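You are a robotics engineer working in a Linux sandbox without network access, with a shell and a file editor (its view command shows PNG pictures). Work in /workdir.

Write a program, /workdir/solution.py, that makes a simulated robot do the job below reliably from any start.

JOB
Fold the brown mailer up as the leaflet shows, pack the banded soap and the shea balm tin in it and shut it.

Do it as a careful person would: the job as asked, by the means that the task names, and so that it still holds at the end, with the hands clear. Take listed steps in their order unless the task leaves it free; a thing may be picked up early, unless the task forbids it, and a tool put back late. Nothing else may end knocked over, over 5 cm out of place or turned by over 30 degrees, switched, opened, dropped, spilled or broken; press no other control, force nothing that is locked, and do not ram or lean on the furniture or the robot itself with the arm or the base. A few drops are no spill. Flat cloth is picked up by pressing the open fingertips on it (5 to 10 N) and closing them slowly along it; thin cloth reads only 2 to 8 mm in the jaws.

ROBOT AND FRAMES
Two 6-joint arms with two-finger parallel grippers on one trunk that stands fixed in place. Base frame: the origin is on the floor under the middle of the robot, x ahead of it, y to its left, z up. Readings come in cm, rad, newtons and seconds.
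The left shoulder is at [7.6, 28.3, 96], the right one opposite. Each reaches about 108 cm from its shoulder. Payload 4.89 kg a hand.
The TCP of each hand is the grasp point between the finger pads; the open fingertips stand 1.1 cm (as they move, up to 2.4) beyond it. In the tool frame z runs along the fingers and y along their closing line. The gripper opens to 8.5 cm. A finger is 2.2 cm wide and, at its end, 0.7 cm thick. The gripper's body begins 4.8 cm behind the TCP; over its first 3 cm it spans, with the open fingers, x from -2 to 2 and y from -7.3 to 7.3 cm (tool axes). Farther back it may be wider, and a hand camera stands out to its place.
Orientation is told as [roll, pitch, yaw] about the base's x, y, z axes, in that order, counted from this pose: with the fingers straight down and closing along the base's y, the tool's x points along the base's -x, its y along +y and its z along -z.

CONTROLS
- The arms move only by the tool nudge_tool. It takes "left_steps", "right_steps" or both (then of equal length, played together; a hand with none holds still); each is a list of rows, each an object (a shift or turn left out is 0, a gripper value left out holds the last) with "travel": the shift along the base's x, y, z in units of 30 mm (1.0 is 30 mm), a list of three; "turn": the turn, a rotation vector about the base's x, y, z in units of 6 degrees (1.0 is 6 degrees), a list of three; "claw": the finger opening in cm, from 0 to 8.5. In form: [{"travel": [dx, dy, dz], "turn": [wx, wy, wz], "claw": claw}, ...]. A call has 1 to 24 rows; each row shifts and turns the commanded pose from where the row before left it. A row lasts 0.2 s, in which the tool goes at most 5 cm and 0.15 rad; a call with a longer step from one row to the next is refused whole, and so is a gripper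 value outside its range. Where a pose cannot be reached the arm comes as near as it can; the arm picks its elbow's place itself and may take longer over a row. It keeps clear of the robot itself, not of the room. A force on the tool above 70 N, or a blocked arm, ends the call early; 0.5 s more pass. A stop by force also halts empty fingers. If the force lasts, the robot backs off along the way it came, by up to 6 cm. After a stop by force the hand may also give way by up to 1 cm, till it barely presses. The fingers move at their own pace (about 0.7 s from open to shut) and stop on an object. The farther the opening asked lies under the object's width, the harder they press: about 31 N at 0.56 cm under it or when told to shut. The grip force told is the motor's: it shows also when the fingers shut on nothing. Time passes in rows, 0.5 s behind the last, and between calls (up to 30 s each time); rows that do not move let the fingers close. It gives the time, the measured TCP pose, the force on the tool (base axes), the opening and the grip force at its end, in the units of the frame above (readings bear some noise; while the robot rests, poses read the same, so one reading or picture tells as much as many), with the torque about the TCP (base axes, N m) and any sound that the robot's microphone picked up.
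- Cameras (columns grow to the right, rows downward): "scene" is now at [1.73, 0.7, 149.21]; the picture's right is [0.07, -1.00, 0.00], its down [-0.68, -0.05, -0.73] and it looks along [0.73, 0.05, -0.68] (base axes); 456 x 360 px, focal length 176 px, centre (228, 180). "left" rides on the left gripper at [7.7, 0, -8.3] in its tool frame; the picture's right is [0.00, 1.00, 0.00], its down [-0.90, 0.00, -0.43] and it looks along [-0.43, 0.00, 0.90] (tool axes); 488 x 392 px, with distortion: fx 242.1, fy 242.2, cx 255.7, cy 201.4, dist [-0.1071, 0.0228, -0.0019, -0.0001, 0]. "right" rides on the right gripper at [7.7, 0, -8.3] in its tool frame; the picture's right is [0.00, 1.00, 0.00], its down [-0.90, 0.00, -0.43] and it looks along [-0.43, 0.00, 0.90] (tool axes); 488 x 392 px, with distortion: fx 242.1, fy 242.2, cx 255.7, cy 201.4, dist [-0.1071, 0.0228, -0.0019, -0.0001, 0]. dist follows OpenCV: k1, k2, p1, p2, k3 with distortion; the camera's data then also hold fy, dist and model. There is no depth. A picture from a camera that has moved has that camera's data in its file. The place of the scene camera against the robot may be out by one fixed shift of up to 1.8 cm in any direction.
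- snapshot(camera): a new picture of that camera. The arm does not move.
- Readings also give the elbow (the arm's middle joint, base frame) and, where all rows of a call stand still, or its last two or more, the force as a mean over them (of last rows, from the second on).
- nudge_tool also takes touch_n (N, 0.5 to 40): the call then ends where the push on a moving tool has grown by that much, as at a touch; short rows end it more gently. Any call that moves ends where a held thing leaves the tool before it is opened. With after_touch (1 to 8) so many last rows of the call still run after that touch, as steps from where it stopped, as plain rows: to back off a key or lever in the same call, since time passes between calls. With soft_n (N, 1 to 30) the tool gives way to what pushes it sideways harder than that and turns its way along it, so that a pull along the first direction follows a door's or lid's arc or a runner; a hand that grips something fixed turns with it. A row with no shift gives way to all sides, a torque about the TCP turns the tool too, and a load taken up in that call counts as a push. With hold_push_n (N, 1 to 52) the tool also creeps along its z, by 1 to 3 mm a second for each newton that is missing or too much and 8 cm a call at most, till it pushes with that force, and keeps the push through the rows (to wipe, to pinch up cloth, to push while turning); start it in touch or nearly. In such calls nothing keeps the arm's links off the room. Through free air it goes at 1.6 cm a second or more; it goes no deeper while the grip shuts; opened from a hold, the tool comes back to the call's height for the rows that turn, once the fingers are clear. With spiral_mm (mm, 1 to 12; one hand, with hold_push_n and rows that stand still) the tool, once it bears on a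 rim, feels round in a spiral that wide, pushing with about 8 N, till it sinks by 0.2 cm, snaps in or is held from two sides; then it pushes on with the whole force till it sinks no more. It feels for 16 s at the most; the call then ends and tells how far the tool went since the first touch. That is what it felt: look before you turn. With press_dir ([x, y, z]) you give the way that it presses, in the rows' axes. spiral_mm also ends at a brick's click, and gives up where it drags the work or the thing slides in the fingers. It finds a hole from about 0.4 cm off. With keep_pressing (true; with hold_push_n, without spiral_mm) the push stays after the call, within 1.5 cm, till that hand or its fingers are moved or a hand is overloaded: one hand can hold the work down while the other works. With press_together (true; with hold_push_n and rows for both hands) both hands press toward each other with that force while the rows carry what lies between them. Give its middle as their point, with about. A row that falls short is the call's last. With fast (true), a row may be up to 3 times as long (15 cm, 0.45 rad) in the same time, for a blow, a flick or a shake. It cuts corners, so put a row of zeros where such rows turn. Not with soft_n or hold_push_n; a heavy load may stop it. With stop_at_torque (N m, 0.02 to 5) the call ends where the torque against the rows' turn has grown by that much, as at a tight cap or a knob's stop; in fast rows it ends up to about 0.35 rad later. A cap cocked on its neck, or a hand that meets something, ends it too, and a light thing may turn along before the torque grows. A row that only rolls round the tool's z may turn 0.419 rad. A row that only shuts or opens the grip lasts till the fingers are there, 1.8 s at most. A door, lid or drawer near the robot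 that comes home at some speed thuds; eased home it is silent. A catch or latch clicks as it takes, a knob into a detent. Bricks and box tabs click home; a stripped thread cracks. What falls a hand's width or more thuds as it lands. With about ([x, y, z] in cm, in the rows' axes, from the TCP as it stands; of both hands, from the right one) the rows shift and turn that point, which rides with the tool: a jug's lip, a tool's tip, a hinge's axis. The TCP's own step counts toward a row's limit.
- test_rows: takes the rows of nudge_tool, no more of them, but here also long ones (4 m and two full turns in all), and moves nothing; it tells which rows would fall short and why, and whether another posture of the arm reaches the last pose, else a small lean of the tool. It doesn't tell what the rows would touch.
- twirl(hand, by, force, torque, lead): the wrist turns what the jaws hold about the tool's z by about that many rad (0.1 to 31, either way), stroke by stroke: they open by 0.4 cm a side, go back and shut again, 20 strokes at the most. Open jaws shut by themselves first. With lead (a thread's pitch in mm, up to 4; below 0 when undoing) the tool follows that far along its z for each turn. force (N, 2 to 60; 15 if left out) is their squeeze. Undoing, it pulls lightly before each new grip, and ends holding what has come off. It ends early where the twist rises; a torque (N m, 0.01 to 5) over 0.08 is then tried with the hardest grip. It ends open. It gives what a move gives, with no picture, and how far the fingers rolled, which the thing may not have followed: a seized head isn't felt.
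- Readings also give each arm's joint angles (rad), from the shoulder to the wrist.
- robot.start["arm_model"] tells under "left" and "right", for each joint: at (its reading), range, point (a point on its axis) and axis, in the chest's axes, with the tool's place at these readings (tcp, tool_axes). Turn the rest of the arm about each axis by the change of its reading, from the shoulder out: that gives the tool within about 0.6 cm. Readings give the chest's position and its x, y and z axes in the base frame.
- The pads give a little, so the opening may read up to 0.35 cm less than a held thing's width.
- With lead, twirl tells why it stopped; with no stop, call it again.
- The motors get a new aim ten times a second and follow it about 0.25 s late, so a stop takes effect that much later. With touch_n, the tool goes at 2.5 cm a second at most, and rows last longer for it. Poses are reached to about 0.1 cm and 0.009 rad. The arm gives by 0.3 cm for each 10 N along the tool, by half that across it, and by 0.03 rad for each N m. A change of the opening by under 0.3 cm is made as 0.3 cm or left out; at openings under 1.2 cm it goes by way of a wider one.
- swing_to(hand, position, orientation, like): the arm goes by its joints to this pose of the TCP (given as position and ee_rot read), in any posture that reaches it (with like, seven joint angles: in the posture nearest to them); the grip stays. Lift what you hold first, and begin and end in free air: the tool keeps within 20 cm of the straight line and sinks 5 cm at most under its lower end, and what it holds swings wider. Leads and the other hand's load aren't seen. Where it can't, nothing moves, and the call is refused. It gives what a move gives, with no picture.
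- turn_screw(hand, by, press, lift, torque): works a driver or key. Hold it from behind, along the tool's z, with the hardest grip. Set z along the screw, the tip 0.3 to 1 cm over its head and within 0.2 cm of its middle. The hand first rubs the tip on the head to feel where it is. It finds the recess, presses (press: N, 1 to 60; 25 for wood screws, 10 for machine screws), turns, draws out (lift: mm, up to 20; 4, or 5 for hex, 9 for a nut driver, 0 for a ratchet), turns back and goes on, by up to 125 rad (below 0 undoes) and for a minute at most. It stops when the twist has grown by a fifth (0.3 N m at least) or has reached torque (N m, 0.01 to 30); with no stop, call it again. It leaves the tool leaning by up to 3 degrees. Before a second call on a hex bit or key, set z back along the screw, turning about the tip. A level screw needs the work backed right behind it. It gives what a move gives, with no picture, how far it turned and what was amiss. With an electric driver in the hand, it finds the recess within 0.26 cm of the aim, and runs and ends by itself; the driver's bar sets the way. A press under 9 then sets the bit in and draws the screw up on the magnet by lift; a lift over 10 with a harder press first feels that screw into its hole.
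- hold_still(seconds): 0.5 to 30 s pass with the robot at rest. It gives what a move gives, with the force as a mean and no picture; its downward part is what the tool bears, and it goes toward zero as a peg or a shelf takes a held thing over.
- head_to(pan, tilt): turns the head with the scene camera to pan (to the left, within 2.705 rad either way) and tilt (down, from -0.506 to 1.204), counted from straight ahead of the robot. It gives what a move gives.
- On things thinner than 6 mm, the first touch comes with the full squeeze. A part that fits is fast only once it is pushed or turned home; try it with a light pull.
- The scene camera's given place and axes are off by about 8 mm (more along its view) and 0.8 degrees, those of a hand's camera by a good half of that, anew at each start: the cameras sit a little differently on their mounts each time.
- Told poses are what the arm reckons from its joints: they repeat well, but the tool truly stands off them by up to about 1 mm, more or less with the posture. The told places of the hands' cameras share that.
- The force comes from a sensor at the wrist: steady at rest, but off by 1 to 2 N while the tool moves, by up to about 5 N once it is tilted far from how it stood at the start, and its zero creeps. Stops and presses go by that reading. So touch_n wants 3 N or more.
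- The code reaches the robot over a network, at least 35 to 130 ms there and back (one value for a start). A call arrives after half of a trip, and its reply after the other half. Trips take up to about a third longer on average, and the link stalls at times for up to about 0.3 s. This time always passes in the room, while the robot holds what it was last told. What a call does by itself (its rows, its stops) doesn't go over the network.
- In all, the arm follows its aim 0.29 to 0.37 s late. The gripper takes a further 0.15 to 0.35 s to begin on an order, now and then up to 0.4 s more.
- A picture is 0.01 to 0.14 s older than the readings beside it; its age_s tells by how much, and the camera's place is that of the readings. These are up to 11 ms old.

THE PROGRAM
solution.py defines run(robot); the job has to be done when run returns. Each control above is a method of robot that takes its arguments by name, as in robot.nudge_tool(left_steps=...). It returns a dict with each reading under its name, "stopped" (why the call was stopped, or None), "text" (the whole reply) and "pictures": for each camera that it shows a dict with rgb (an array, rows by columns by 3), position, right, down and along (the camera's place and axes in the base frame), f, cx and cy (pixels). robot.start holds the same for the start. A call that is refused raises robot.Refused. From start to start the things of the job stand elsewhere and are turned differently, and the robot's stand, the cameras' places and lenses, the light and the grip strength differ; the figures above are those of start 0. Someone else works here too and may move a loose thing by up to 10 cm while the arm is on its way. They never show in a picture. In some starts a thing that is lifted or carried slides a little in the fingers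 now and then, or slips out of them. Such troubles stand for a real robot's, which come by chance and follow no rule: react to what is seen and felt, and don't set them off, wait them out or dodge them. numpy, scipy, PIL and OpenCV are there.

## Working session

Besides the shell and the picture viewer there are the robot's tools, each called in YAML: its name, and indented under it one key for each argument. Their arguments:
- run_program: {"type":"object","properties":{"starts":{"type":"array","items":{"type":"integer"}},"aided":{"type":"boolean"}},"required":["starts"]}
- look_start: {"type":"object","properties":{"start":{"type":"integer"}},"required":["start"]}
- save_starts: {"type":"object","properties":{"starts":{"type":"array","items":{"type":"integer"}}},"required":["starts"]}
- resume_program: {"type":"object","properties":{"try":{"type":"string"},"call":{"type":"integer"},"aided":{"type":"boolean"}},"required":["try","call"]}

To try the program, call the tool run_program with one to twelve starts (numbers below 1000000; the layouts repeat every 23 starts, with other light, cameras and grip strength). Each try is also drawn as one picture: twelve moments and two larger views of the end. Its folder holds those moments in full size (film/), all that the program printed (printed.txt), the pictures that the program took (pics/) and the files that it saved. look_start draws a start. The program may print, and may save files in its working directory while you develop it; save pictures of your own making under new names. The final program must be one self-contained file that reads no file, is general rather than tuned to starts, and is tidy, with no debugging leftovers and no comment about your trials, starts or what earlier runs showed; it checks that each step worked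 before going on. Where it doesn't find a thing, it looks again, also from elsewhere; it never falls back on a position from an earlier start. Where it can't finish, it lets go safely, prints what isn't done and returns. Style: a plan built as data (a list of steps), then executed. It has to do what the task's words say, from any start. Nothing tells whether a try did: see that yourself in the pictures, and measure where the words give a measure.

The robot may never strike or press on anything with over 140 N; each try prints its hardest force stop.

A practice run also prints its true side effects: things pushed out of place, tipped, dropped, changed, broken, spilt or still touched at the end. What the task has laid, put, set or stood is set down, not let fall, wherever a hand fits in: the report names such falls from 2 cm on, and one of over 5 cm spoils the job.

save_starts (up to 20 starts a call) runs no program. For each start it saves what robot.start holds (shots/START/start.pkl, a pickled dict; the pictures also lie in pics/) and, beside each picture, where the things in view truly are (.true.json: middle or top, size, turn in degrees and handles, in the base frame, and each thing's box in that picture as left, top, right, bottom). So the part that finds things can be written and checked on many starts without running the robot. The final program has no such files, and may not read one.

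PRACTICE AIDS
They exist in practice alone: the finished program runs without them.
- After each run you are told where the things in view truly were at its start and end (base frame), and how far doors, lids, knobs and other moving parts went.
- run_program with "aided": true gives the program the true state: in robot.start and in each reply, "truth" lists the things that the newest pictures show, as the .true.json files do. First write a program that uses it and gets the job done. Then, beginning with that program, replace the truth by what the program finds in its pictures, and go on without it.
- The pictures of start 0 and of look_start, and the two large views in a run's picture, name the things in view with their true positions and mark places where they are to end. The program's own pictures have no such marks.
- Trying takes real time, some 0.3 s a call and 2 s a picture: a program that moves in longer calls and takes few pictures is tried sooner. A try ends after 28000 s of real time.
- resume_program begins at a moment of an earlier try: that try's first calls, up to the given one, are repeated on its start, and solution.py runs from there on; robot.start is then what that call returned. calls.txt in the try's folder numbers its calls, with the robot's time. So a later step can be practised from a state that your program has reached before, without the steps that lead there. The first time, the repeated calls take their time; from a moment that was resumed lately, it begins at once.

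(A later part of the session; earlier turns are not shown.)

run_program:
  starts: [46,47,51,52,56,57,60,63,64,65]
  aided: true

```text
start 46: the program ran to its end; ended at 592 s after 249 calls; force stops 0; side effects: none; picture: runs/055_start46/film.png
truly, at the start (base frame, cm): brown mailer middle [73.8, 15.6, 74.1], turned -45.0 degrees; banded soap middle [102.3, 15.9, 75.0], turned -23.0 degrees; brown mailer inside top [74.0, 15.9, 74.3], turned -45.0 degrees; shea balm tin middle [81.1, -1.0, 75.1], turned 75.0 degrees; gift tray middle [49.5, 53.0, 75.4], turned -45.0 degrees; brown mailer left inner wall middle [61.0, 28.5, 74.1], turned to 0.0 degrees (shut 90.0, open 0.0); brown mailer left wall top middle [63.2, 26.2, 74.1], turned to 0.0 degrees (shut 90.0, open 0.0); brown mailer left back ear middle [71.8, 28.8, 74.1], turned to 0.0 degrees (shut 90.0, open 0.0); brown mailer left lid wing middle [78.2, 33.9, 74.1], turned to 0.0 degrees (shut 90.0, open 0.0); brown mailer left outer wall middle [65.5, 24.0, 74.1], turned to -0.0 degrees (shut 90.0, open 0.0); brown mailer left front ear middle [60.6, 17.7, 74.1], turned to -0.0 degrees (shut 90.0, open 0.0); brown mailer lid middle [85.1, 26.9, 74.1], turned to -0.0 degrees (shut 90.0, open 0.0); brown mailer back wall middle [79.5, 21.3, 74.1], turned to -0.0 degrees (shut 90.0, open 0.0); brown mailer tuck flap middle [90.4, 32.2, 74.1], turned to -0.0 degrees (shut 90.0, open 0.0); brown mailer right front ear middle [75.7, 2.4, 74.1], turned to -0.0 degrees (shut 90.0, open 0.0); brown mailer front wall middle [68.1, 10.0, 74.1], turned to 0.0 degrees (shut 90.0, open 0.0)
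truly, at the end (base frame, cm): brown mailer right wall top middle [74.7, 9.1, 80.0], turned to 89.9 degrees (shut 90.0, open 0.0); brown mailer right outer wall middle [74.8, 8.7, 77.1], turned to 89.5 degrees (shut 90.0, open 0.0); brown mailer right lid wing middle [74.6, 10.0, 77.7], turned to 93.6 degrees (shut 90.0, open 0.0); brown mailer right inner wall middle [74.6, 9.4, 77.1], turned to 89.4 degrees (shut 90.0, open 0.0); brown mailer lid middle [72.6, 17.3, 79.8], turned to 90.7 degrees (shut 90.0, open 0.0); brown mailer front wall middle [67.5, 16.0, 77.0], turned to 89.4 degrees (shut 90.0, open 0.0); brown mailer tuck flap middle [67.8, 16.1, 77.1], turned to 88.8 degrees (shut 90.0, open 0.0); brown mailer left wall top middle [70.4, 25.5, 79.9], turned to 92.6 degrees (shut 90.0, open 0.0); brown mailer back wall middle [77.5, 18.6, 77.1], turned to 90.9 degrees (shut 90.0, open 0.0); brown mailer left lid wing middle [70.7, 24.7, 77.7], turned to 93.0 degrees (shut 90.0, open 0.0); brown mailer left outer wall middle [70.3, 25.9, 77.1], turned to 89.5 degrees (shut 90.0, open 0.0); gift tray middle [49.5, 53.0, 75.4], turned -45.0 degrees
truly, parts that move: brown mailer left inner wall turns from 90 (shut) to 0 (open) degrees: 0 at the start, 0 to 108.2 on the way, 86.7 at the end; brown mailer left wall top turns from 90 (shut) to 0 (open) degrees: 0 at the start, 0 to 98.7 on the way, 92.6 at the end; brown mailer left back ear turns from 90 (shut) to 0 (open) degrees: 0 at the start, -77.8 to 155.2 on the way, 89.4 at the end; brown mailer left lid wing turns from 90 (shut) to 0 (open) degrees: 0 at the start, -8.3 to 159.1 on the way, 93 at the end; brown mailer left outer wall turns from 90 (shut) to 0 (open) degrees: -0 at the start, -0.1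 to 90.5 on the way, 89.5 at the end; brown mailer left front ear turns from 90 (shut) to 0 (open) degrees: -0 at the start, -13.2 to 161 on the way, 89.4 at the end; brown mailer lid turns from 90 (shut) to 0 (open) degrees: -0 at the start, -47.3 to 90.7 on the way, 90.7 at the end; brown mailer back wall turns from 90 (shut) to 0 (open) degrees: -0 at the start, -3.5 to 160.8 on the way, 90.9 at the end

start 47: the program ran to its end; ended at 628 s after 256 calls; force stops 0; side effects: none; picture: runs/055_start47/film.png
truly, at the start (base frame, cm): brown mailer middle [79.0, 17.3, 74.2], turned -46.0 degrees; banded soap middle [96.0, 6.0, 75.3], turned -117.0 degrees; brown mailer inside top [79.3, 17.6, 74.3], turned -46.0 degrees; shea balm tin middle [102.9, 11.9, 74.9], turned -119.0 degrees; brown mailer left inner wall middle [66.3, 30.3, 74.2], turned to -0.0 degrees (shut 90.0, open 0.0); brown mailer left wall top middle [68.5, 28.0, 74.2], turned to -0.0 degrees (shut 90.0, open 0.0); gift tray middle [49.5, 60.1, 75.4], turned -45.0 degrees; brown mailer right front ear middle [80.8, 4.1, 74.2], turned to -0.0 degrees (shut 90.0, open 0.0); brown mailer left back ear middle [77.1, 30.5, 74.1], turned to 0.0 degrees (shut 90.0, open 0.0); brown mailer left outer wall middle [70.8, 25.7, 74.2], turned to -0.0 degrees (shut 90.0, open 0.0); brown mailer front wall middle [73.2, 11.7, 74.2], turned to -0.0 degrees (shut 90.0, open 0.0); brown mailer left lid wing middle [83.6, 35.5, 74.1], turned to 0.0 degrees (shut 90.0, open 0.0); brown mailer left front ear middle [65.8, 19.5, 74.2], turned to -0.0 degrees (shut 90.0, open 0.0); brown mailer right outer wall middle [87.2, 8.9, 74.2], turned to 0.0 degrees (shut 90.0, open 0.0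); brown mailer right wall top middle [89.4, 6.5, 74.2], turned to -0.0 degrees (shut 90.0, open 0.0); brown mailer right inner wall middle [91.6, 4.3, 74.2], turned to -0.0 degrees (shut 90.0, open 0.0)
truly, at the end (base frame, cm): brown mailer right wall top middle [81.5, 9.5, 80.0], turned to 85.8 degrees (shut 90.0, open 0.0); brown mailer right outer wall middle [81.6, 9.2, 77.1], turned to 89.5 degrees (shut 90.0, open 0.0); brown mailer right lid wing middle [81.4, 10.4, 77.7], turned to 92.6 degrees (shut 90.0, open 0.0); brown mailer right inner wall middle [81.4, 9.9, 77.2], turned to 93.5 degrees (shut 90.0, open 0.0); brown mailer lid middle [79.3, 17.7, 79.8], turned to 90.8 degrees (shut 90.0, open 0.0); brown mailer front wall middle [74.3, 16.3, 77.0], turned to 89.2 degrees (shut 90.0, open 0.0); brown mailer tuck flap middle [74.6, 16.4, 77.1], turned to 88.8 degrees (shut 90.0, open 0.0); brown mailer left wall top middle [77.0, 25.9, 80.0], turned to 90.5 degrees (shut 90.0, open 0.0); brown mailer back wall middle [84.2, 19.0, 77.1], turned to 91.1 degrees (shut 90.0, open 0.0); brown mailer left lid wing middle [77.4, 25.0, 77.7], turned to 93.5 degrees (shut 90.0, open 0.0); brown mailer left outer wall middle [77.0, 26.3, 77.1], turned to 89.5 degrees (shut 90.0, open 0.0)
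truly, parts that move: brown mailer left inner wall turns from 90 (shut) to 0 (open) degrees: -0 at the start, -0 to 108.4 on the way, 88.8 at the end; brown mailer left wall top turns from 90 (shut) to 0 (open) degrees: -0 at the start, -0 to 98.8 on the way, 90.5 at the end; brown mailer right front ear turns from 90 (shut) to 0 (open) degrees: -0 at the start, -11.5 to 160.6 on the way, 89.7 at the end; brown mailer left back ear turns from 90 (shut) to 0 (open) degrees: 0 at the start, -77.3 to 157 on the way, 89.5 at the end; brown mailer left outer wall turns from 90 (shut) to 0 (open) degrees: -0 at the start, -0.1 to 90.5 on the way, 89.5 at the end; brown mailer front wall turns from 90 (shut) to 0 (open) degrees: -0 at the start, -4.9 to 140.4 on the way, 89.2 at the end; brown mailer left lid wing turns from 90 (shut) to 0 (open) degrees: 0 at the start, -8.4 to 160.3 on the way, 93.5 at the end; brown mailer left front ear turns from 90 (shut) to 0 (open) degrees: -0 at the start, -11.5 to 157.2 on the way, 89.4 at the end

start 51: the program ran to its end; ended at 618 s after 254 calls; force stops 0; side effects: none; picture: runs/055_start51/film.png
truly, at the start (base frame, cm): brown mailer middle [75.4, 24.7, 74.1], turned -53.0 degrees; banded soap middle [104.3, 17.4, 75.0], turned -5.0 degrees; brown mailer inside top [75.7, 24.9, 74.3], turned -53.0 degrees; shea balm tin middle [91.8, -1.6, 74.9], turned 51.0 degrees; brown mailer left inner wall middle [64.6, 39.2, 74.1], turned to -0.0 degrees (shut 90.0, open 0.0); brown mailer left wall top middle [66.5, 36.7, 74.1], turned to -0.0 degrees (shut 90.0, open 0.0); brown mailer left outer wall middle [68.4, 34.1, 74.1], turned to -0.0 degrees (shut 90.0, open 0.0); brown mailer left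 front ear middle [62.7, 28.5, 74.1], turned to -0.0 degrees (shut 90.0, open 0.0); gift tray middle [53.0, 56.6, 75.4], turned -45.0 degrees; brown mailer left back ear middle [75.3, 38.0, 74.1], turned to 0.0 degrees (shut 90.0, open 0.0); brown mailer front wall middle [69.0, 19.9, 74.1], turned to 0.0 degrees (shut 90.0, open 0.0); brown mailer left lid wing middle [82.4, 42.1, 74.1], turned to 0.0 degrees (shut 90.0, open 0.0); brown mailer back wall middle [81.9, 29.5, 74.1], turned to -0.0 degrees (shut 90.0, open 0.0); brown mailer lid middle [88.2, 34.2, 74.1], turned to -0.0 degrees (shut 90.0, open 0.0); brown mailer right front ear middle [75.5, 11.3, 74.1], turned to -0.0 degrees (shut 90.0, open 0.0)
truly, at the end (base frame, cm): brown mailer right wall top middle [76.7, 14.2, 79.9], turned to 91.8 degrees (shut 90.0, open 0.0); brown mailer right outer wall middle [76.8, 13.9, 77.1], turned to 89.5 degrees (shut 90.0, open 0.0); brown mailer right lid wing middle [76.6, 15.0, 77.6], turned to 91.1 degrees (shut 90.0, open 0.0); brown mailer right inner wall middle [76.6, 14.6, 77.1], turned to 87.5 degrees (shut 90.0, open 0.0); brown mailer front wall middle [69.4, 21.0, 77.0], turned to 89.3 degrees (shut 90.0, open 0.0); brown mailer lid middle [74.5, 22.4, 79.7], turned to 91.5 degrees (shut 90.0, open 0.0); brown mailer left wall top middle [72.1, 30.6, 79.9], turned to 92.8 degrees (shut 90.0, open 0.0); brown mailer back wall middle [79.3, 23.8, 77.1], turned to 91.1 degrees (shut 90.0, open 0.0); brown mailer left lid wing middle [72.5, 29.6, 77.6], turned to 96.7 degrees (shut 90.0, open 0.0); brown mailer left outer wall middle [72.1, 30.9, 77.1], turned to 89.5 degrees (shut 90.0, open 0.0); gift tray middle [53.0, 56.6, 75.4], turned -45.0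 degrees
truly, parts that move: brown mailer left inner wall turns from 90 (shut) to 0 (open) degrees: -0 at the start, -0 to 107.9 on the way, 86.5 at the end; brown mailer left wall top turns from 90 (shut) to 0 (open) degrees: -0 at the start, -0 to 99.1 on the way, 92.8 at the end; brown mailer left outer wall turns from 90 (shut) to 0 (open) degrees: -0 at the start, -0.1 to 90.5 on the way, 89.5 at the end; brown mailer left front ear turns from 90 (shut) to 0 (open) degrees: -0 at the start, -13.3 to 156.2 on the way, 89.4 at the end; brown mailer left back ear turns from 90 (shut) to 0 (open) degrees: 0 at the start, -77.2 to 157.9 on the way, 89.5 at the end; brown mailer front wall turns from 90 (shut) to 0 (open) degrees: 0 at the start, -6.1 to 141.2 on the way, 89.3 at the end; brown mailer left lid wing turns from 90 (shut) to 0 (open) degrees: 0 at the start, -7.8 to 165.8 on the way, 96.7 at the end; brown mailer back wall turns from 90 (shut) to 0 (open) degrees: -0 at the start, -3.5 to 160.7 on the way, 91.1 at the end

start 52: the program ran to its end; ended at 626 s after 271 calls; force stops 0; side effects: none; picture: runs/055_start52/film.png
truly, at the start (base frame, cm): brown mailer middle [72.6, 19.9, 74.1], turned -23.0 degrees; banded soap middle [94.9, 21.5, 75.0], turned 20.0 degrees; brown mailer inside top [72.7, 20.2, 74.3], turned -23.0 degrees; shea balm tin middle [89.1, 1.0, 74.9], turned -104.0 degrees; gift tray middle [46.0, 56.6, 75.4], turned -45.0 degrees; brown mailer left inner wall middle [55.9, 26.9, 74.1], turned to -0.0 degrees (shut 90.0, open 0.0); brown mailer left wall top middle [58.8, 25.7, 74.1], turned to -0.0 degrees (shut 90.0, open 0.0); brown mailer left back ear middle [65.7, 31.3, 74.1], turned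 to 0.0 degrees (shut 90.0, open 0.0); brown mailer left lid wing middle [69.7, 38.4, 74.1], turned to 0.0 degrees (shut 90.0, open 0.0); brown mailer left outer wall middle [61.7, 24.4, 74.1], turned to -0.0 degrees (shut 90.0, open 0.0); brown mailer left front ear middle [59.6, 16.7, 74.1], turned to -0.0 degrees (shut 90.0, open 0.0); brown mailer front wall middle [69.5, 12.5, 74.1], turned to 0.0 degrees (shut 90.0, open 0.0); brown mailer right front ear middle [79.4, 8.4, 74.1], turned to -0.0 degrees (shut 90.0, open 0.0); brown mailer back wall middle [75.7, 27.3, 74.1], turned to -0.0 degrees (shut 90.0, open 0.0); brown mailer lid middle [78.8, 34.6, 74.1], turned to -0.0 degrees (shut 90.0, open 0.0); brown mailer tuck flap middle [81.7, 41.5, 74.1], turned to -0.0 degrees (shut 90.0, open 0.0)
truly, at the end (base frame, cm): brown mailer right wall top middle [73.4, 10.3, 80.0], turned to 88.9 degrees (shut 90.0, open 0.0); brown mailer right outer wall middle [73.5, 10.0, 77.1], turned to 89.5 degrees (shut 90.0, open 0.0); brown mailer right lid wing middle [73.2, 11.2, 77.7], turned to 92.4 degrees (shut 90.0, open 0.0); brown mailer right inner wall middle [73.3, 10.7, 77.1], turned to 90.4 degrees (shut 90.0, open 0.0); brown mailer lid middle [71.1, 18.5, 79.8], turned to 90.4 degrees (shut 90.0, open 0.0); brown mailer tuck flap middle [66.3, 17.2, 77.1], turned to 89.2 degrees (shut 90.0, open 0.0); brown mailer front wall middle [66.0, 17.1, 77.0], turned to 89.3 degrees (shut 90.0, open 0.0); brown mailer left wall top middle [68.7, 26.7, 79.9], turned to 92.4 degrees (shut 90.0, open 0.0); brown mailer back wall middle [75.9, 19.9, 77.1], turned to 91.0 degrees (shut 90.0, open 0.0); brown mailer left lid wing middle [69.0, 25.8, 77.7], turned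 to 92.6 degrees (shut 90.0, open 0.0); brown mailer left outer wall middle [68.6, 27.0, 77.1], turned to 89.5 degrees (shut 90.0, open 0.0); gift tray middle [46.0, 56.6, 75.4], turned -45.0 degrees
truly, parts that move: brown mailer left inner wall turns from 90 (shut) to 0 (open) degrees: -0 at the start, -0 to 109.1 on the way, 86.9 at the end; brown mailer left wall top turns from 90 (shut) to 0 (open) degrees: -0 at the start, -0 to 96.5 on the way, 92.4 at the end; brown mailer left back ear turns from 90 (shut) to 0 (open) degrees: 0 at the start, -77.7 to 154.7 on the way, 89.5 at the end; brown mailer left lid wing turns from 90 (shut) to 0 (open) degrees: 0 at the start, -8.3 to 160.5 on the way, 92.6 at the end; brown mailer left outer wall turns from 90 (shut) to 0 (open) degrees: -0 at the start, -0.1 to 90.5 on the way, 89.5 at the end; brown mailer left front ear turns from 90 (shut) to 0 (open) degrees: -0 at the start, -14.6 to 158.6 on the way, 89.4 at the end; brown mailer front wall turns from 90 (shut) to 0 (open) degrees: 0 at the start, -4.8 to 141.8 on the way, 89.3 at the end; brown mailer right front ear turns from 90 (shut) to 0 (open) degrees: -0 at the start, -14.6 to 157.8 on the way, 89.4 at the end
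clear the mailer's way: the banded soap is not in the fingers

start 56: the program ran to its end; ended at 607 s after 254 calls; force stops 0; side effects: none; picture: runs/055_start56/film.png
truly, at the start (base frame, cm): brown mailer middle [78.3, 16.8, 74.2], turned -33.0 degrees; banded soap middle [103.6, 14.2, 75.0], turned -140.0 degrees; brown mailer inside top [78.5, 17.1, 74.3], turned -33.0 degrees; shea balm tin middle [93.5, 11.4, 75.2], turned -128.0 degrees; brown mailer left inner wall middle [63.1, 26.6, 74.2], turned to -0.0 degrees (shut 90.0, open 0.0); brown mailer left wall top middle [65.7, 24.9, 74.2], turned to -0.0 degrees (shut 90.0, open 0.0); brown mailer left outer wall middle [68.5, 23.2, 74.2], turned to -0.0 degrees (shut 90.0, open 0.0); gift tray middle [46.0, 56.6, 75.4], turned -45.0 degrees; brown mailer left back ear middle [73.6, 29.3, 74.1], turned to 0.0 degrees (shut 90.0, open 0.0); brown mailer left front ear middle [65.0, 16.0, 74.2], turned to -0.0 degrees (shut 90.0, open 0.0); brown mailer left lid wing middle [78.8, 35.5, 74.1], turned to 0.0 degrees (shut 90.0, open 0.0); brown mailer back wall middle [82.7, 23.5, 74.1], turned to 0.0 degrees (shut 90.0, open 0.0); brown mailer lid middle [87.0, 30.2, 74.1], turned to -0.0 degrees (shut 90.0, open 0.0); brown mailer front wall middle [73.9, 10.1, 74.2], turned to -0.0 degrees (shut 90.0, open 0.0); brown mailer tuck flap middle [91.1, 36.5, 74.1], turned to -0.0 degrees (shut 90.0, open 0.0)
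truly, at the end (base frame, cm): brown mailer right wall top middle [75.2, 9.1, 79.9], turned to 93.7 degrees (shut 90.0, open 0.0); brown mailer right outer wall middle [75.3, 8.8, 77.1], turned to 89.5 degrees (shut 90.0, open 0.0); brown mailer right inner wall middle [75.1, 9.5, 77.1], turned to 85.6 degrees (shut 90.0, open 0.0); brown mailer right lid wing middle [75.1, 10.1, 77.6], turned to 94.1 degrees (shut 90.0, open 0.0); brown mailer front wall middle [68.0, 16.0, 77.0], turned to 89.2 degrees (shut 90.0, open 0.0); brown mailer lid middle [73.0, 17.4, 79.7], turned to 91.4 degrees (shut 90.0, open 0.0); brown mailer left wall top middle [70.8, 25.6, 79.9], turned to 92.9 degrees (shut 90.0, open 0.0); brown mailer left lid wing middle [71.2, 24.7, 77.6], turned to 94.9 degrees (shut 90.0, open 0.0); brown mailer left outer wall middle [70.7, 25.9, 77.1], turned to 89.5 degrees (shut 90.0, open 0.0); gift tray middle [46.0, 56.6, 75.4], turned -45.0 degrees
truly, parts that move: brown mailer left inner wall turns from 90 (shut) to 0 (open) degrees: -0 at the start, -0 to 108.4 on the way, 86.4 at the end; brown mailer left wall top turns from 90 (shut) to 0 (open) degrees: -0 at the start, -0 to 98.4 on the way, 92.9 at the end; brown mailer left outer wall turns from 90 (shut) to 0 (open) degrees: -0 at the start, -0.1 to 90.5 on the way, 89.5 at the end; brown mailer left back ear turns from 90 (shut) to 0 (open) degrees: 0 at the start, -77.4 to 154.9 on the way, 89.5 at the end; brown mailer left front ear turns from 90 (shut) to 0 (open) degrees: -0 at the start, -14.9 to 156.6 on the way, 89.4 at the end; brown mailer left lid wing turns from 90 (shut) to 0 (open) degrees: 0 at the start, -7.9 to 162.6 on the way, 94.9 at the end; brown mailer back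 wall turns from 90 (shut) to 0 (open) degrees: 0 at the start, -4 to 160.7 on the way, 91.2 at the end; brown mailer lid turns from 90 (shut) to 0 (open) degrees: -0 at the start, -46.3 to 91.4 on the way, 91.4 at the end

start 57: the program ran to its end; ended at 614 s after 261 calls; force stops 0; side effects: none; picture: runs/055_start57/film.png
truly, at the start (base frame, cm): brown mailer middle [78.9, 17.8, 74.1], turned -58.0 degrees; banded soap middle [105.4, 16.3, 75.0], turned 152.0 degrees; brown mailer inside top [79.2, 18.0, 74.3], turned -58.0 degrees; shea balm tin middle [99.0, 9.3, 74.9], turned 61.0 degrees; brown mailer left inner wall middle [69.3, 33.2, 74.1], turned to -0.0 degrees (shut 90.0, open 0.0); brown mailer left wall top middle [70.9, 30.5, 74.1], turned to -0.0 degrees (shut 90.0, open 0.0); brown mailer left outer wall middle [72.7, 27.8, 74.1], turned to -0.0 degrees (shut 90.0, open 0.0); brown mailer left back ear middle [79.9, 31.1, 74.1], turned to 0.0 degrees (shut 90.0, open 0.0); brown mailer left front ear middle [66.5, 22.7, 74.1], turned to -0.0 degrees (shut 90.0, open 0.0); brown mailer left lid wing middle [87.3, 34.5, 74.1], turned to 0.0 degrees (shut 90.0, open 0.0); gift tray middle [49.5, 53.0, 75.4], turned -45.0 degrees; brown mailer back wall middle [85.7, 22.0, 74.1], turned to -0.0 degrees (shut 90.0, open 0.0); brown mailer front wall middle [72.0, 13.5, 74.1], turned to 0.0 degrees (shut 90.0, open 0.0); brown mailer right front ear middle [77.8, 4.5, 74.1], turned to -0.0 degrees (shut 90.0, open 0.0); brown mailer lid middle [92.4, 26.2, 74.1], turned to -0.0 degrees (shut 90.0, open 0.0); mailer leaflet middle [104.6, 43.7, 87.3], turned -45.0 degrees
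truly, at the end (base frame, cm): brown mailer right wall top middle [74.8, 9.2, 79.9], turned to 91.7 degrees (shut 90.0, open 0.0); brown mailer right outer wall middle [74.9, 8.8, 77.1], turned to 89.5 degrees (shut 90.0, open 0.0); brown mailer right lid wing middle [74.7, 10.1, 77.7], turned to 93.3 degrees (shut 90.0, open 0.0); brown mailer right inner wall middle [74.7, 9.5, 77.1], turned to 87.5 degrees (shut 90.0, open 0.0); brown mailer lid middle [72.6, 17.4, 79.8], turned to 90.8 degrees (shut 90.0, open 0.0); brown mailer front wall middle [67.6, 16.0, 77.0], turned to 89.4 degrees (shut 90.0, open 0.0); brown mailer tuck flap middle [67.9, 16.1, 77.1], turned to 88.7 degrees (shut 90.0, open 0.0); brown mailer left wall top middle [70.3, 25.6, 79.9], turned to 90.5 degrees (shut 90.0, open 0.0); brown mailer back wall middle [77.5, 18.7, 77.1], turned to 90.9 degrees (shut 90.0, open 0.0); brown mailer left lid wing middle [70.7, 24.6, 77.7], turned to 95.0 degrees (shut 90.0, open 0.0); brown mailer left outer wall middle [70.2, 25.9, 77.1], turned to 89.5 degrees (shut 90.0, open 0.0); gift tray middle [49.5, 53.0, 75.4], turned -45.0 degrees
truly, parts that move: brown mailer left inner wall turns from 90 (shut) to 0 (open) degrees: -0 at the start, -0 to 108.6 on the way, 88.8 at the end; brown mailer left wall top turns from 90 (shut) to 0 (open) degrees: -0 at the start, -0 to 98.5 on the way, 90.5 at the end; brown mailer left outer wall turns from 90 (shut) to 0 (open) degrees: -0 at the start, -0.1 to 90.5 on the way, 89.5 at the end; brown mailer left back ear turns from 90 (shut) to 0 (open) degrees: 0 at the start, -77.6 to 153.2 on the way, 89.4 at the end; brown mailer left front ear turns from 90 (shut) to 0 (open) degrees: -0 at the start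, -15.7 to 161 on the way, 89.4 at the end; brown mailer left lid wing turns from 90 (shut) to 0 (open) degrees: 0 at the start, -8 to 162.7 on the way, 95 at the end; brown mailer back wall turns from 90 (shut) to 0 (open) degrees: -0 at the start, -3.5 to 160.8 on the way, 90.9 at the end; brown mailer front wall turns from 90 (shut) to 0 (open) degrees: 0 at the start, -6 to 142.2 on the way, 89.4 at the end
pack the soap: the banded soap is not in the fingers

start 60: the program ran to its end; ended at 631 s after 259 calls; force stops 0; side effects: none; picture: runs/055_start60/film.png
truly, at the start (base frame, cm): brown mailer middle [80.1, 22.0, 74.1], turned -36.0 degrees; banded soap middle [98.1, 4.4, 75.2], turned 1.0 degrees; brown mailer inside top [80.3, 22.3, 74.3], turned -36.0 degrees; shea balm tin middle [101.9, 19.0, 74.9], turned 1.0 degrees; brown mailer left inner wall middle [65.4, 32.7, 74.1], turned to 0.0 degrees (shut 90.0, open 0.0); brown mailer left wall top middle [67.9, 30.8, 74.1], turned to 0.0 degrees (shut 90.0, open 0.0); brown mailer left outer wall middle [70.6, 28.9, 74.1], turned to -0.0 degrees (shut 90.0, open 0.0); brown mailer left front ear middle [66.7, 21.9, 74.1], turned to -0.0 degrees (shut 90.0, open 0.0); gift tray middle [53.0, 56.6, 75.4], turned -45.0 degrees; brown mailer left back ear middle [76.0, 34.7, 74.1], turned to 0.0 degrees (shut 90.0, open 0.0); brown mailer left lid wing middle [81.5, 40.7, 74.1], turned to 0.0 degrees (shut 90.0, open 0.0); brown mailer front wall middle [75.4, 15.5, 74.1], turned to 0.0 degrees (shut 90.0, open 0.0); brown mailer back wall middle [84.8, 28.5, 74.1], turned to -0.0 degrees (shut 90.0, open 0.0); brown mailer lid middle [89.4, 34.9, 74.1], turned to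 -0.0 degrees (shut 90.0, open 0.0)
truly, at the end (base frame, cm): brown mailer right wall top middle [79.6, 11.4, 80.0], turned to 87.0 degrees (shut 90.0, open 0.0); brown mailer right outer wall middle [79.6, 11.1, 77.1], turned to 89.5 degrees (shut 90.0, open 0.0); brown mailer right lid wing middle [79.5, 12.3, 77.6], turned to 90.8 degrees (shut 90.0, open 0.0); brown mailer right inner wall middle [79.5, 11.8, 77.2], turned to 92.3 degrees (shut 90.0, open 0.0); brown mailer front wall middle [72.4, 18.4, 77.0], turned to 89.3 degrees (shut 90.0, open 0.0); brown mailer lid middle [77.5, 19.7, 79.7], turned to 91.5 degrees (shut 90.0, open 0.0); brown mailer left wall top middle [75.3, 27.9, 79.9], turned to 91.9 degrees (shut 90.0, open 0.0); brown mailer left lid wing middle [75.7, 27.0, 77.6], turned to 94.3 degrees (shut 90.0, open 0.0); brown mailer left outer wall middle [75.3, 28.3, 77.1], turned to 89.5 degrees (shut 90.0, open 0.0); gift tray middle [53.0, 56.6, 75.4], turned -45.0 degrees
truly, parts that move: brown mailer left inner wall turns from 90 (shut) to 0 (open) degrees: 0 at the start, 0 to 98.9 on the way, 87.4 at the end; brown mailer left wall top turns from 90 (shut) to 0 (open) degrees: 0 at the start, 0 to 98.9 on the way, 91.9 at the end; brown mailer left outer wall turns from 90 (shut) to 0 (open) degrees: -0 at the start, -0.1 to 90.5 on the way, 89.5 at the end; brown mailer left front ear turns from 90 (shut) to 0 (open) degrees: -0 at the start, -11.4 to 163.1 on the way, 89.4 at the end; brown mailer left back ear turns from 90 (shut) to 0 (open) degrees: 0 at the start, -77.5 to 152.3 on the way, 89.5 at the end; brown mailer left lid wing turns from 90 (shut) to 0 (open) degrees: 0 at the start, -8.1 to 161.4 on the way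, 94.3 at the end; brown mailer front wall turns from 90 (shut) to 0 (open) degrees: 0 at the start, -4.4 to 140.3 on the way, 89.3 at the end; brown mailer back wall turns from 90 (shut) to 0 (open) degrees: -0 at the start, -3.3 to 160.8 on the way, 91.1 at the end

start 63: the program ran to its end; ended at 621 s after 256 calls; force stops 0; side effects: none; picture: runs/055_start63/film.png
truly, at the start (base frame, cm): brown mailer middle [74.1, 19.3, 74.1], turned -36.0 degrees; banded soap middle [84.5, -3.8, 75.0], turned 56.0 degrees; brown mailer inside top [74.3, 19.7, 74.3], turned -36.0 degrees; shea balm tin middle [94.7, 4.3, 74.9], turned 42.0 degrees; brown mailer left back ear middle [70.1, 32.1, 74.1], turned to 0.0 degrees (shut 90.0, open 0.0); brown mailer left lid wing middle [75.6, 38.0, 74.1], turned to 0.0 degrees (shut 90.0, open 0.0); brown mailer left inner wall middle [59.5, 30.0, 74.1], turned to -0.0 degrees (shut 90.0, open 0.0); brown mailer left wall top middle [62.0, 28.2, 74.1], turned to -0.0 degrees (shut 90.0, open 0.0); brown mailer left outer wall middle [64.6, 26.3, 74.1], turned to -0.0 degrees (shut 90.0, open 0.0); brown mailer back wall middle [78.9, 25.9, 74.1], turned to -0.0 degrees (shut 90.0, open 0.0); brown mailer lid middle [83.5, 32.2, 74.1], turned to -0.0 degrees (shut 90.0, open 0.0); brown mailer left front ear middle [60.8, 19.3, 74.1], turned to -0.0 degrees (shut 90.0, open 0.0); brown mailer tuck flap middle [88.0, 38.3, 74.1], turned to -0.0 degrees (shut 90.0, open 0.0); gift tray middle [46.0, 56.6, 75.4], turned -45.0 degrees; brown mailer front wall middle [69.4, 12.9, 74.1], turned to 0.0 degrees (shut 90.0, open 0.0); brown mailer right lid wing middle [91.5, 26.5, 74.1], turned to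 0.0 degrees (shut 90.0, open 0.0)
truly, at the end (base frame, cm): brown mailer right wall top middle [73.9, 10.0, 80.0], turned to 87.9 degrees (shut 90.0, open 0.0); brown mailer right outer wall middle [74.0, 9.7, 77.1], turned to 89.5 degrees (shut 90.0, open 0.0); brown mailer right inner wall middle [73.8, 10.4, 77.2], turned to 91.4 degrees (shut 90.0, open 0.0); brown mailer right lid wing middle [73.8, 11.0, 77.6], turned to 93.2 degrees (shut 90.0, open 0.0); brown mailer front wall middle [66.7, 16.9, 77.0], turned to 89.3 degrees (shut 90.0, open 0.0); brown mailer lid middle [71.7, 18.3, 79.7], turned to 91.5 degrees (shut 90.0, open 0.0); brown mailer left wall top middle [69.4, 26.5, 79.9], turned to 92.3 degrees (shut 90.0, open 0.0); brown mailer back wall middle [76.6, 19.6, 77.1], turned to 91.1 degrees (shut 90.0, open 0.0); brown mailer left lid wing middle [69.8, 25.6, 77.6], turned to 94.2 degrees (shut 90.0, open 0.0); brown mailer left outer wall middle [69.3, 26.8, 77.1], turned to 89.5 degrees (shut 90.0, open 0.0); gift tray middle [46.0, 56.6, 75.4], turned -45.0 degrees
truly, parts that move: brown mailer left back ear turns from 90 (shut) to 0 (open) degrees: 0 at the start, -78.1 to 156.1 on the way, 89.5 at the end; brown mailer left lid wing turns from 90 (shut) to 0 (open) degrees: 0 at the start, -8.3 to 161.5 on the way, 94.2 at the end; brown mailer left inner wall turns from 90 (shut) to 0 (open) degrees: -0 at the start, -0 to 109.1 on the way, 86.9 at the end; brown mailer left wall top turns from 90 (shut) to 0 (open) degrees: -0 at the start, -0 to 98.8 on the way, 92.3 at the end; brown mailer left outer wall turns from 90 (shut) to 0 (open) degrees: -0 at the start, -0.2 to 90.5 on the way, 89.5 at the end; brown mailer back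 wall turns from 90 (shut) to 0 (open) degrees: -0 at the start, -3.4 to 160.9 on the way, 91.1 at the end; brown mailer lid turns from 90 (shut) to 0 (open) degrees: -0 at the start, -46.8 to 91.5 on the way, 91.5 at the end; brown mailer left front ear turns from 90 (shut) to 0 (open) degrees: -0 at the start, -13.4 to 161.9 on the way, 89.4 at the end

start 64: the program ran to its end; ended at 610 s after 252 calls; force stops 0; side effects: none; picture: runs/055_start64/film.png
truly, at the start (base frame, cm): brown mailer middle [80.2, 16.5, 74.2], turned -40.0 degrees; banded soap middle [89.4, 1.7, 75.3], turned -23.0 degrees; brown mailer inside top [80.4, 16.8, 74.3], turned -40.0 degrees; shea balm tin middle [94.9, 19.4, 75.2], turned 59.0 degrees; brown mailer left inner wall middle [66.2, 28.1, 74.2], turned to -0.0 degrees (shut 90.0, open 0.0); brown mailer left wall top middle [68.6, 26.1, 74.2], turned to -0.0 degrees (shut 90.0, open 0.0); brown mailer left back ear middle [76.9, 29.4, 74.2], turned to 0.0 degrees (shut 90.0, open 0.0); brown mailer left outer wall middle [71.1, 24.0, 74.2], turned to -0.0 degrees (shut 90.0, open 0.0); brown mailer left lid wing middle [82.8, 35.0, 74.1], turned to 0.0 degrees (shut 90.0, open 0.0); brown mailer left front ear middle [66.8, 17.3, 74.2], turned to -0.0 degrees (shut 90.0, open 0.0); brown mailer back wall middle [85.3, 22.7, 74.2], turned to -0.0 degrees (shut 90.0, open 0.0); brown mailer lid middle [90.3, 28.7, 74.1], turned to 0.0 degrees (shut 90.0, open 0.0); brown mailer front wall middle [75.0, 10.3, 74.2], turned to 0.0 degrees (shut 90.0, open 0.0); mailer leaflet middle [101.2, 46.3, 87.3], turned -46.0 degrees; brown mailer tuck flap middle [95.2, 34.5, 74.1], turned to -0.0 degrees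 (shut 90.0, open 0.0); gift tray middle [46.0, 56.6, 75.4], turned -45.0 degrees
truly, at the end (base frame, cm): brown mailer right wall top middle [75.5, 8.5, 80.0], turned to 88.8 degrees (shut 90.0, open 0.0); brown mailer right outer wall middle [75.6, 8.2, 77.1], turned to 89.5 degrees (shut 90.0, open 0.0); brown mailer right inner wall middle [75.4, 8.8, 77.1], turned to 90.5 degrees (shut 90.0, open 0.0); brown mailer right lid wing middle [75.3, 9.6, 77.7], turned to 98.7 degrees (shut 90.0, open 0.0); brown mailer lid middle [73.4, 16.7, 79.8], turned to 90.9 degrees (shut 90.0, open 0.0); brown mailer front wall middle [68.3, 15.3, 77.0], turned to 89.2 degrees (shut 90.0, open 0.0); brown mailer left wall top middle [71.1, 24.9, 80.0], turned to 89.9 degrees (shut 90.0, open 0.0); brown mailer back wall middle [78.2, 18.0, 77.1], turned to 91.2 degrees (shut 90.0, open 0.0); brown mailer left lid wing middle [71.4, 24.1, 77.7], turned to 91.0 degrees (shut 90.0, open 0.0); brown mailer left outer wall middle [71.0, 25.3, 77.1], turned to 89.5 degrees (shut 90.0, open 0.0); gift tray middle [46.0, 56.6, 75.4], turned -45.0 degrees
truly, parts that move: brown mailer left inner wall turns from 90 (shut) to 0 (open) degrees: -0 at the start, -0 to 109.8 on the way, 89.4 at the end; brown mailer left wall top turns from 90 (shut) to 0 (open) degrees: -0 at the start, -0 to 98.4 on the way, 89.9 at the end; brown mailer left back ear turns from 90 (shut) to 0 (open) degrees: 0 at the start, -77.3 to 153.4 on the way, 89.5 at the end; brown mailer left outer wall turns from 90 (shut) to 0 (open) degrees: -0 at the start, -0.1 to 90.5 on the way, 89.5 at the end; brown mailer left lid wing turns from 90 (shut) to 0 (open) degrees: 0 at the start, -7.9 to 159.2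 on the way, 91 at the end; brown mailer left front ear turns from 90 (shut) to 0 (open) degrees: -0 at the start, -12.5 to 161.6 on the way, 89.4 at the end; brown mailer back wall turns from 90 (shut) to 0 (open) degrees: -0 at the start, -3.2 to 160.7 on the way, 91.2 at the end; brown mailer lid turns from 90 (shut) to 0 (open) degrees: 0 at the start, -46.9 to 90.9 on the way, 90.9 at the end

start 65: the program ran to its end; ended at 628 s after 263 calls; force stops 0; side effects: none; picture: runs/055_start65/film.png
truly, at the start (base frame, cm): brown mailer middle [77.9, 20.3, 74.1], turned -17.0 degrees; banded soap middle [92.4, -2.1, 75.0], turned -75.0 degrees; brown mailer inside top [78.0, 20.7, 74.3], turned -17.0 degrees; shea balm tin middle [99.6, 5.3, 74.9], turned -95.0 degrees; brown mailer left lid wing middle [73.2, 38.5, 74.1], turned to 0.0 degrees (shut 90.0, open 0.0); brown mailer left back ear middle [69.9, 31.0, 74.1], turned to 0.0 degrees (shut 90.0, open 0.0); gift tray middle [49.5, 53.0, 75.4], turned -45.0 degrees; brown mailer left inner wall middle [60.5, 25.6, 74.1], turned to -0.0 degrees (shut 90.0, open 0.0); brown mailer left wall top middle [63.5, 24.7, 74.1], turned to -0.0 degrees (shut 90.0, open 0.0); brown mailer left outer wall middle [66.6, 23.7, 74.1], turned to -0.0 degrees (shut 90.0, open 0.0); brown mailer lid middle [82.5, 35.6, 74.1], turned to -0.0 degrees (shut 90.0, open 0.0); brown mailer tuck flap middle [84.7, 42.7, 74.1], turned to -0.0 degrees (shut 90.0, open 0.0); brown mailer back wall middle [80.2, 28.0, 74.1], turned to -0.0 degrees (shut 90.0, open 0.0); brown mailer left front ear middle [65.3, 15.9, 74.1], turned to -0.0 degrees (shut 90.0, open 0.0); brown mailer right lid wing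 middle [91.9, 32.7, 74.1], turned to 0.0 degrees (shut 90.0, open 0.0); brown mailer front wall middle [75.5, 12.6, 74.1], turned to 0.0 degrees (shut 90.0, open 0.0)
truly, at the end (base frame, cm): brown mailer right wall top middle [75.1, 8.8, 79.9], turned to 92.0 degrees (shut 90.0, open 0.0); brown mailer right outer wall middle [75.2, 8.5, 77.1], turned to 89.5 degrees (shut 90.0, open 0.0); brown mailer right lid wing middle [75.0, 9.8, 77.7], turned to 94.5 degrees (shut 90.0, open 0.0); brown mailer right inner wall middle [75.0, 9.1, 77.1], turned to 87.2 degrees (shut 90.0, open 0.0); brown mailer front wall middle [68.0, 15.7, 77.0], turned to 89.5 degrees (shut 90.0, open 0.0); brown mailer lid middle [73.1, 17.0, 79.8], turned to 91.0 degrees (shut 90.0, open 0.0); brown mailer tuck flap middle [68.3, 15.8, 77.1], turned to 88.5 degrees (shut 90.0, open 0.0); brown mailer left wall top middle [70.9, 25.3, 79.9], turned to 92.4 degrees (shut 90.0, open 0.0); brown mailer left lid wing middle [71.2, 24.3, 77.7], turned to 94.9 degrees (shut 90.0, open 0.0); brown mailer left outer wall middle [70.8, 25.6, 77.1], turned to 89.5 degrees (shut 90.0, open 0.0); gift tray middle [49.5, 53.0, 75.4], turned -45.0 degrees
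truly, parts that move: brown mailer left lid wing turns from 90 (shut) to 0 (open) degrees: 0 at the start, -8.2 to 162.6 on the way, 94.9 at the end; brown mailer left back ear turns from 90 (shut) to 0 (open) degrees: 0 at the start, -77.1 to 155.1 on the way, 89.4 at the end; brown mailer left inner wall turns from 90 (shut) to 0 (open) degrees: -0 at the start, -0 to 108.8 on the way, 86.9 at the end; brown mailer left wall top turns from 90 (shut) to 0 (open) degrees: -0 at the start, -0 to 98.6 on the way, 92.4 at the end; brown mailer left outer wall turns from 90 (shut) to 0 (open) degrees: -0 at the start, -0 to 90.5 on the way, 89.5 at the end; brown mailer lid turns from 90 (shut) to 0 (open) degrees: -0 at the start, -48 to 91 on the way, 91 at the end; brown mailer tuck flap turns from 90 (shut) to 0 (open) degrees: -0 at the start, -2.7 to 114.6 on the way, 88.5 at the end; brown mailer back wall turns from 90 (shut) to 0 (open) degrees: -0 at the start, -4 to 160.6 on the way, 90.9 at the end
```

```bash
cd /workdir; for r in runs/055*; do echo ${r:9} $(grep -c "^DONE" $r/log.txt) clicks $(grep -c "heard: click" $r/log.txt) $(grep -o "heard: [a-z]*" $r/log.txt | grep -v click | tr '\n' ' ') $(grep -oE "soap\([^)]*\)" $r/log.txt | tail -1) $(grep -oE "tin\([^)]*\)" $r/log.txt | tail -1) maxF $(grep -oE "[nf]\[[^]]*\]" $r/log.txt | tr -d 'nf[]' | awk '{f=sqrt($1*$1+$2*$2+$3*$3); if(f>m)m=f} END{printf "%.0f", m}'); done; grep -h "LEFT-TOOL" runs/055*/log.txt | cut -c1-130
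```

```text
start46 1 clicks 2 soap(3.8 0.2 1.3 y89 t0) tin(-3.2 0.2 1.2 y14 t0) maxF 26
start47 1 clicks 2 soap(3.6 0.1 1.3 y89 t0) tin(-3.3 0.2 1.2 y152 t0) maxF 25
start51 1 clicks 2 soap(3.7 -0.1 1.3 y87 t0) tin(-3.2 0.0 1.2 y170 t0) maxF 26
start52 1 clicks 2 soap(3.6 0.0 1.3 y89 t0) tin(-3.2 0.1 1.2 y16 t0) maxF 25
start56 1 clicks 2 soap(3.6 0.0 1.4 y90 t0) tin(-3.2 0.1 1.3 y162 t0) maxF 29
start57 1 clicks 2 soap(3.7 0.0 1.3 y88 t0) tin(-3.2 0.1 1.2 y170 t0) maxF 27
start60 1 clicks 2 soap(3.7 0.3 1.3 y89 t0) tin(-3.1 0.1 1.2 y100 t0) maxF 26
start63 1 clicks 2 soap(3.7 -0.2 1.3 y88 t0) tin(-3.1 0.1 1.2 y152 t0) maxF 28
start64 1 clicks 2 soap(3.7 -0.1 1.2 y88 t0) tin(-3.2 0.1 1.1 y156 t0) maxF 25
start65 1 clicks 2 soap(3.7 0.3 1.4 y88 t0) tin(-3.1 0.2 1.3 y14 t0) maxF 30
#151 roll_s:1421 F(7.4 -0.0 1.5) w3.13 rt=98 ri=55 rfe=90 LEFT-TOOL
#247 shut_l:1502 N(-0.9 -1.9 9.7) w3.80 T=110 LEFT-TOOL
#119 roll_s:1421 N(-7.4 0.1 2.0) w2.99 li=52 LEFT-TOOL
#156 roll_s:1422 F(7.8 0.1 1.3) w2.53 rt=88 ri=74 rfe=89 rbe=89 LEFT-TOOL
#158 roll_s:1423 F(8.1 -0.0 1.3) w1.67 rt=76 ri=95 LEFT-TOOL
#137 roll_s:1421 N(-7.5 0.0 1.8) w2.96 f[2 -1 3] lt=95 li=58 lbe=90 LEFT-TOOL
#175 roll_s:1423 F(8.0 0.1 1.3) w1.66 rt=78 ri=101 LEFT-TOOL
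#157 roll_s:1421 F(7.4 -0.0 1.1) w3.16 rt=99 ri=56 LEFT-TOOL
#122 roll_s:1421 N(-7.5 -0.0 1.6) w3.00 li=55 lbe=90 LEFT-TOOL
#125 roll_s:1423 N(-8.1 -0.0 1.3) w1.73 lt=80 li=99 LEFT-TOOL
#159 roll_s:1421 F(7.4 0.0 1.9) w3.17 lt=92 rt=99 ri=52 LEFT-TOOL
#171 fold_w:1460 F(5.6 5.0 8.7) w1.32 rw=161 LEFT-TOOL
#250 shut_l:1502 N(-1.0 -1.9 9.9) w3.89 n[0 -0 4] T=108 LEFT-TOOL
#159 roll_s:1423 F(8.1 0.1 1.2) w1.72 rt=71 ri=105 LEFT-TOOL
#247 shut_l:1502 N(-0.9 -1.9 9.8) w3.72 L=49 T=112 LEFT-TOOL
#118 roll_s:1423 N(-8.2 0.2 1.3) w1.55 lt=72 li=102 LEFT-TOOL
#152 roll_s:1421 F(7.4 -0.1 1.3) w3.12 rt=99 ri=55 LEFT-TOOL
#154 roll_s:1422 F(7.8 -0.1 1.2) w2.48 rt=95 ri=67 rfe=89 rbe=89 LEFT-TOOL
#156 roll_s:1423 F(8.2 -0.0 1.3) w1.68 OFF(-0.1 0.2 y0 t0) rt=79 ri=100 LEFT-TOOL
#255 shut_l:1504 N(-1.0 -2.3 9.0) w3.80 L=55 LEFT-TOOL
```

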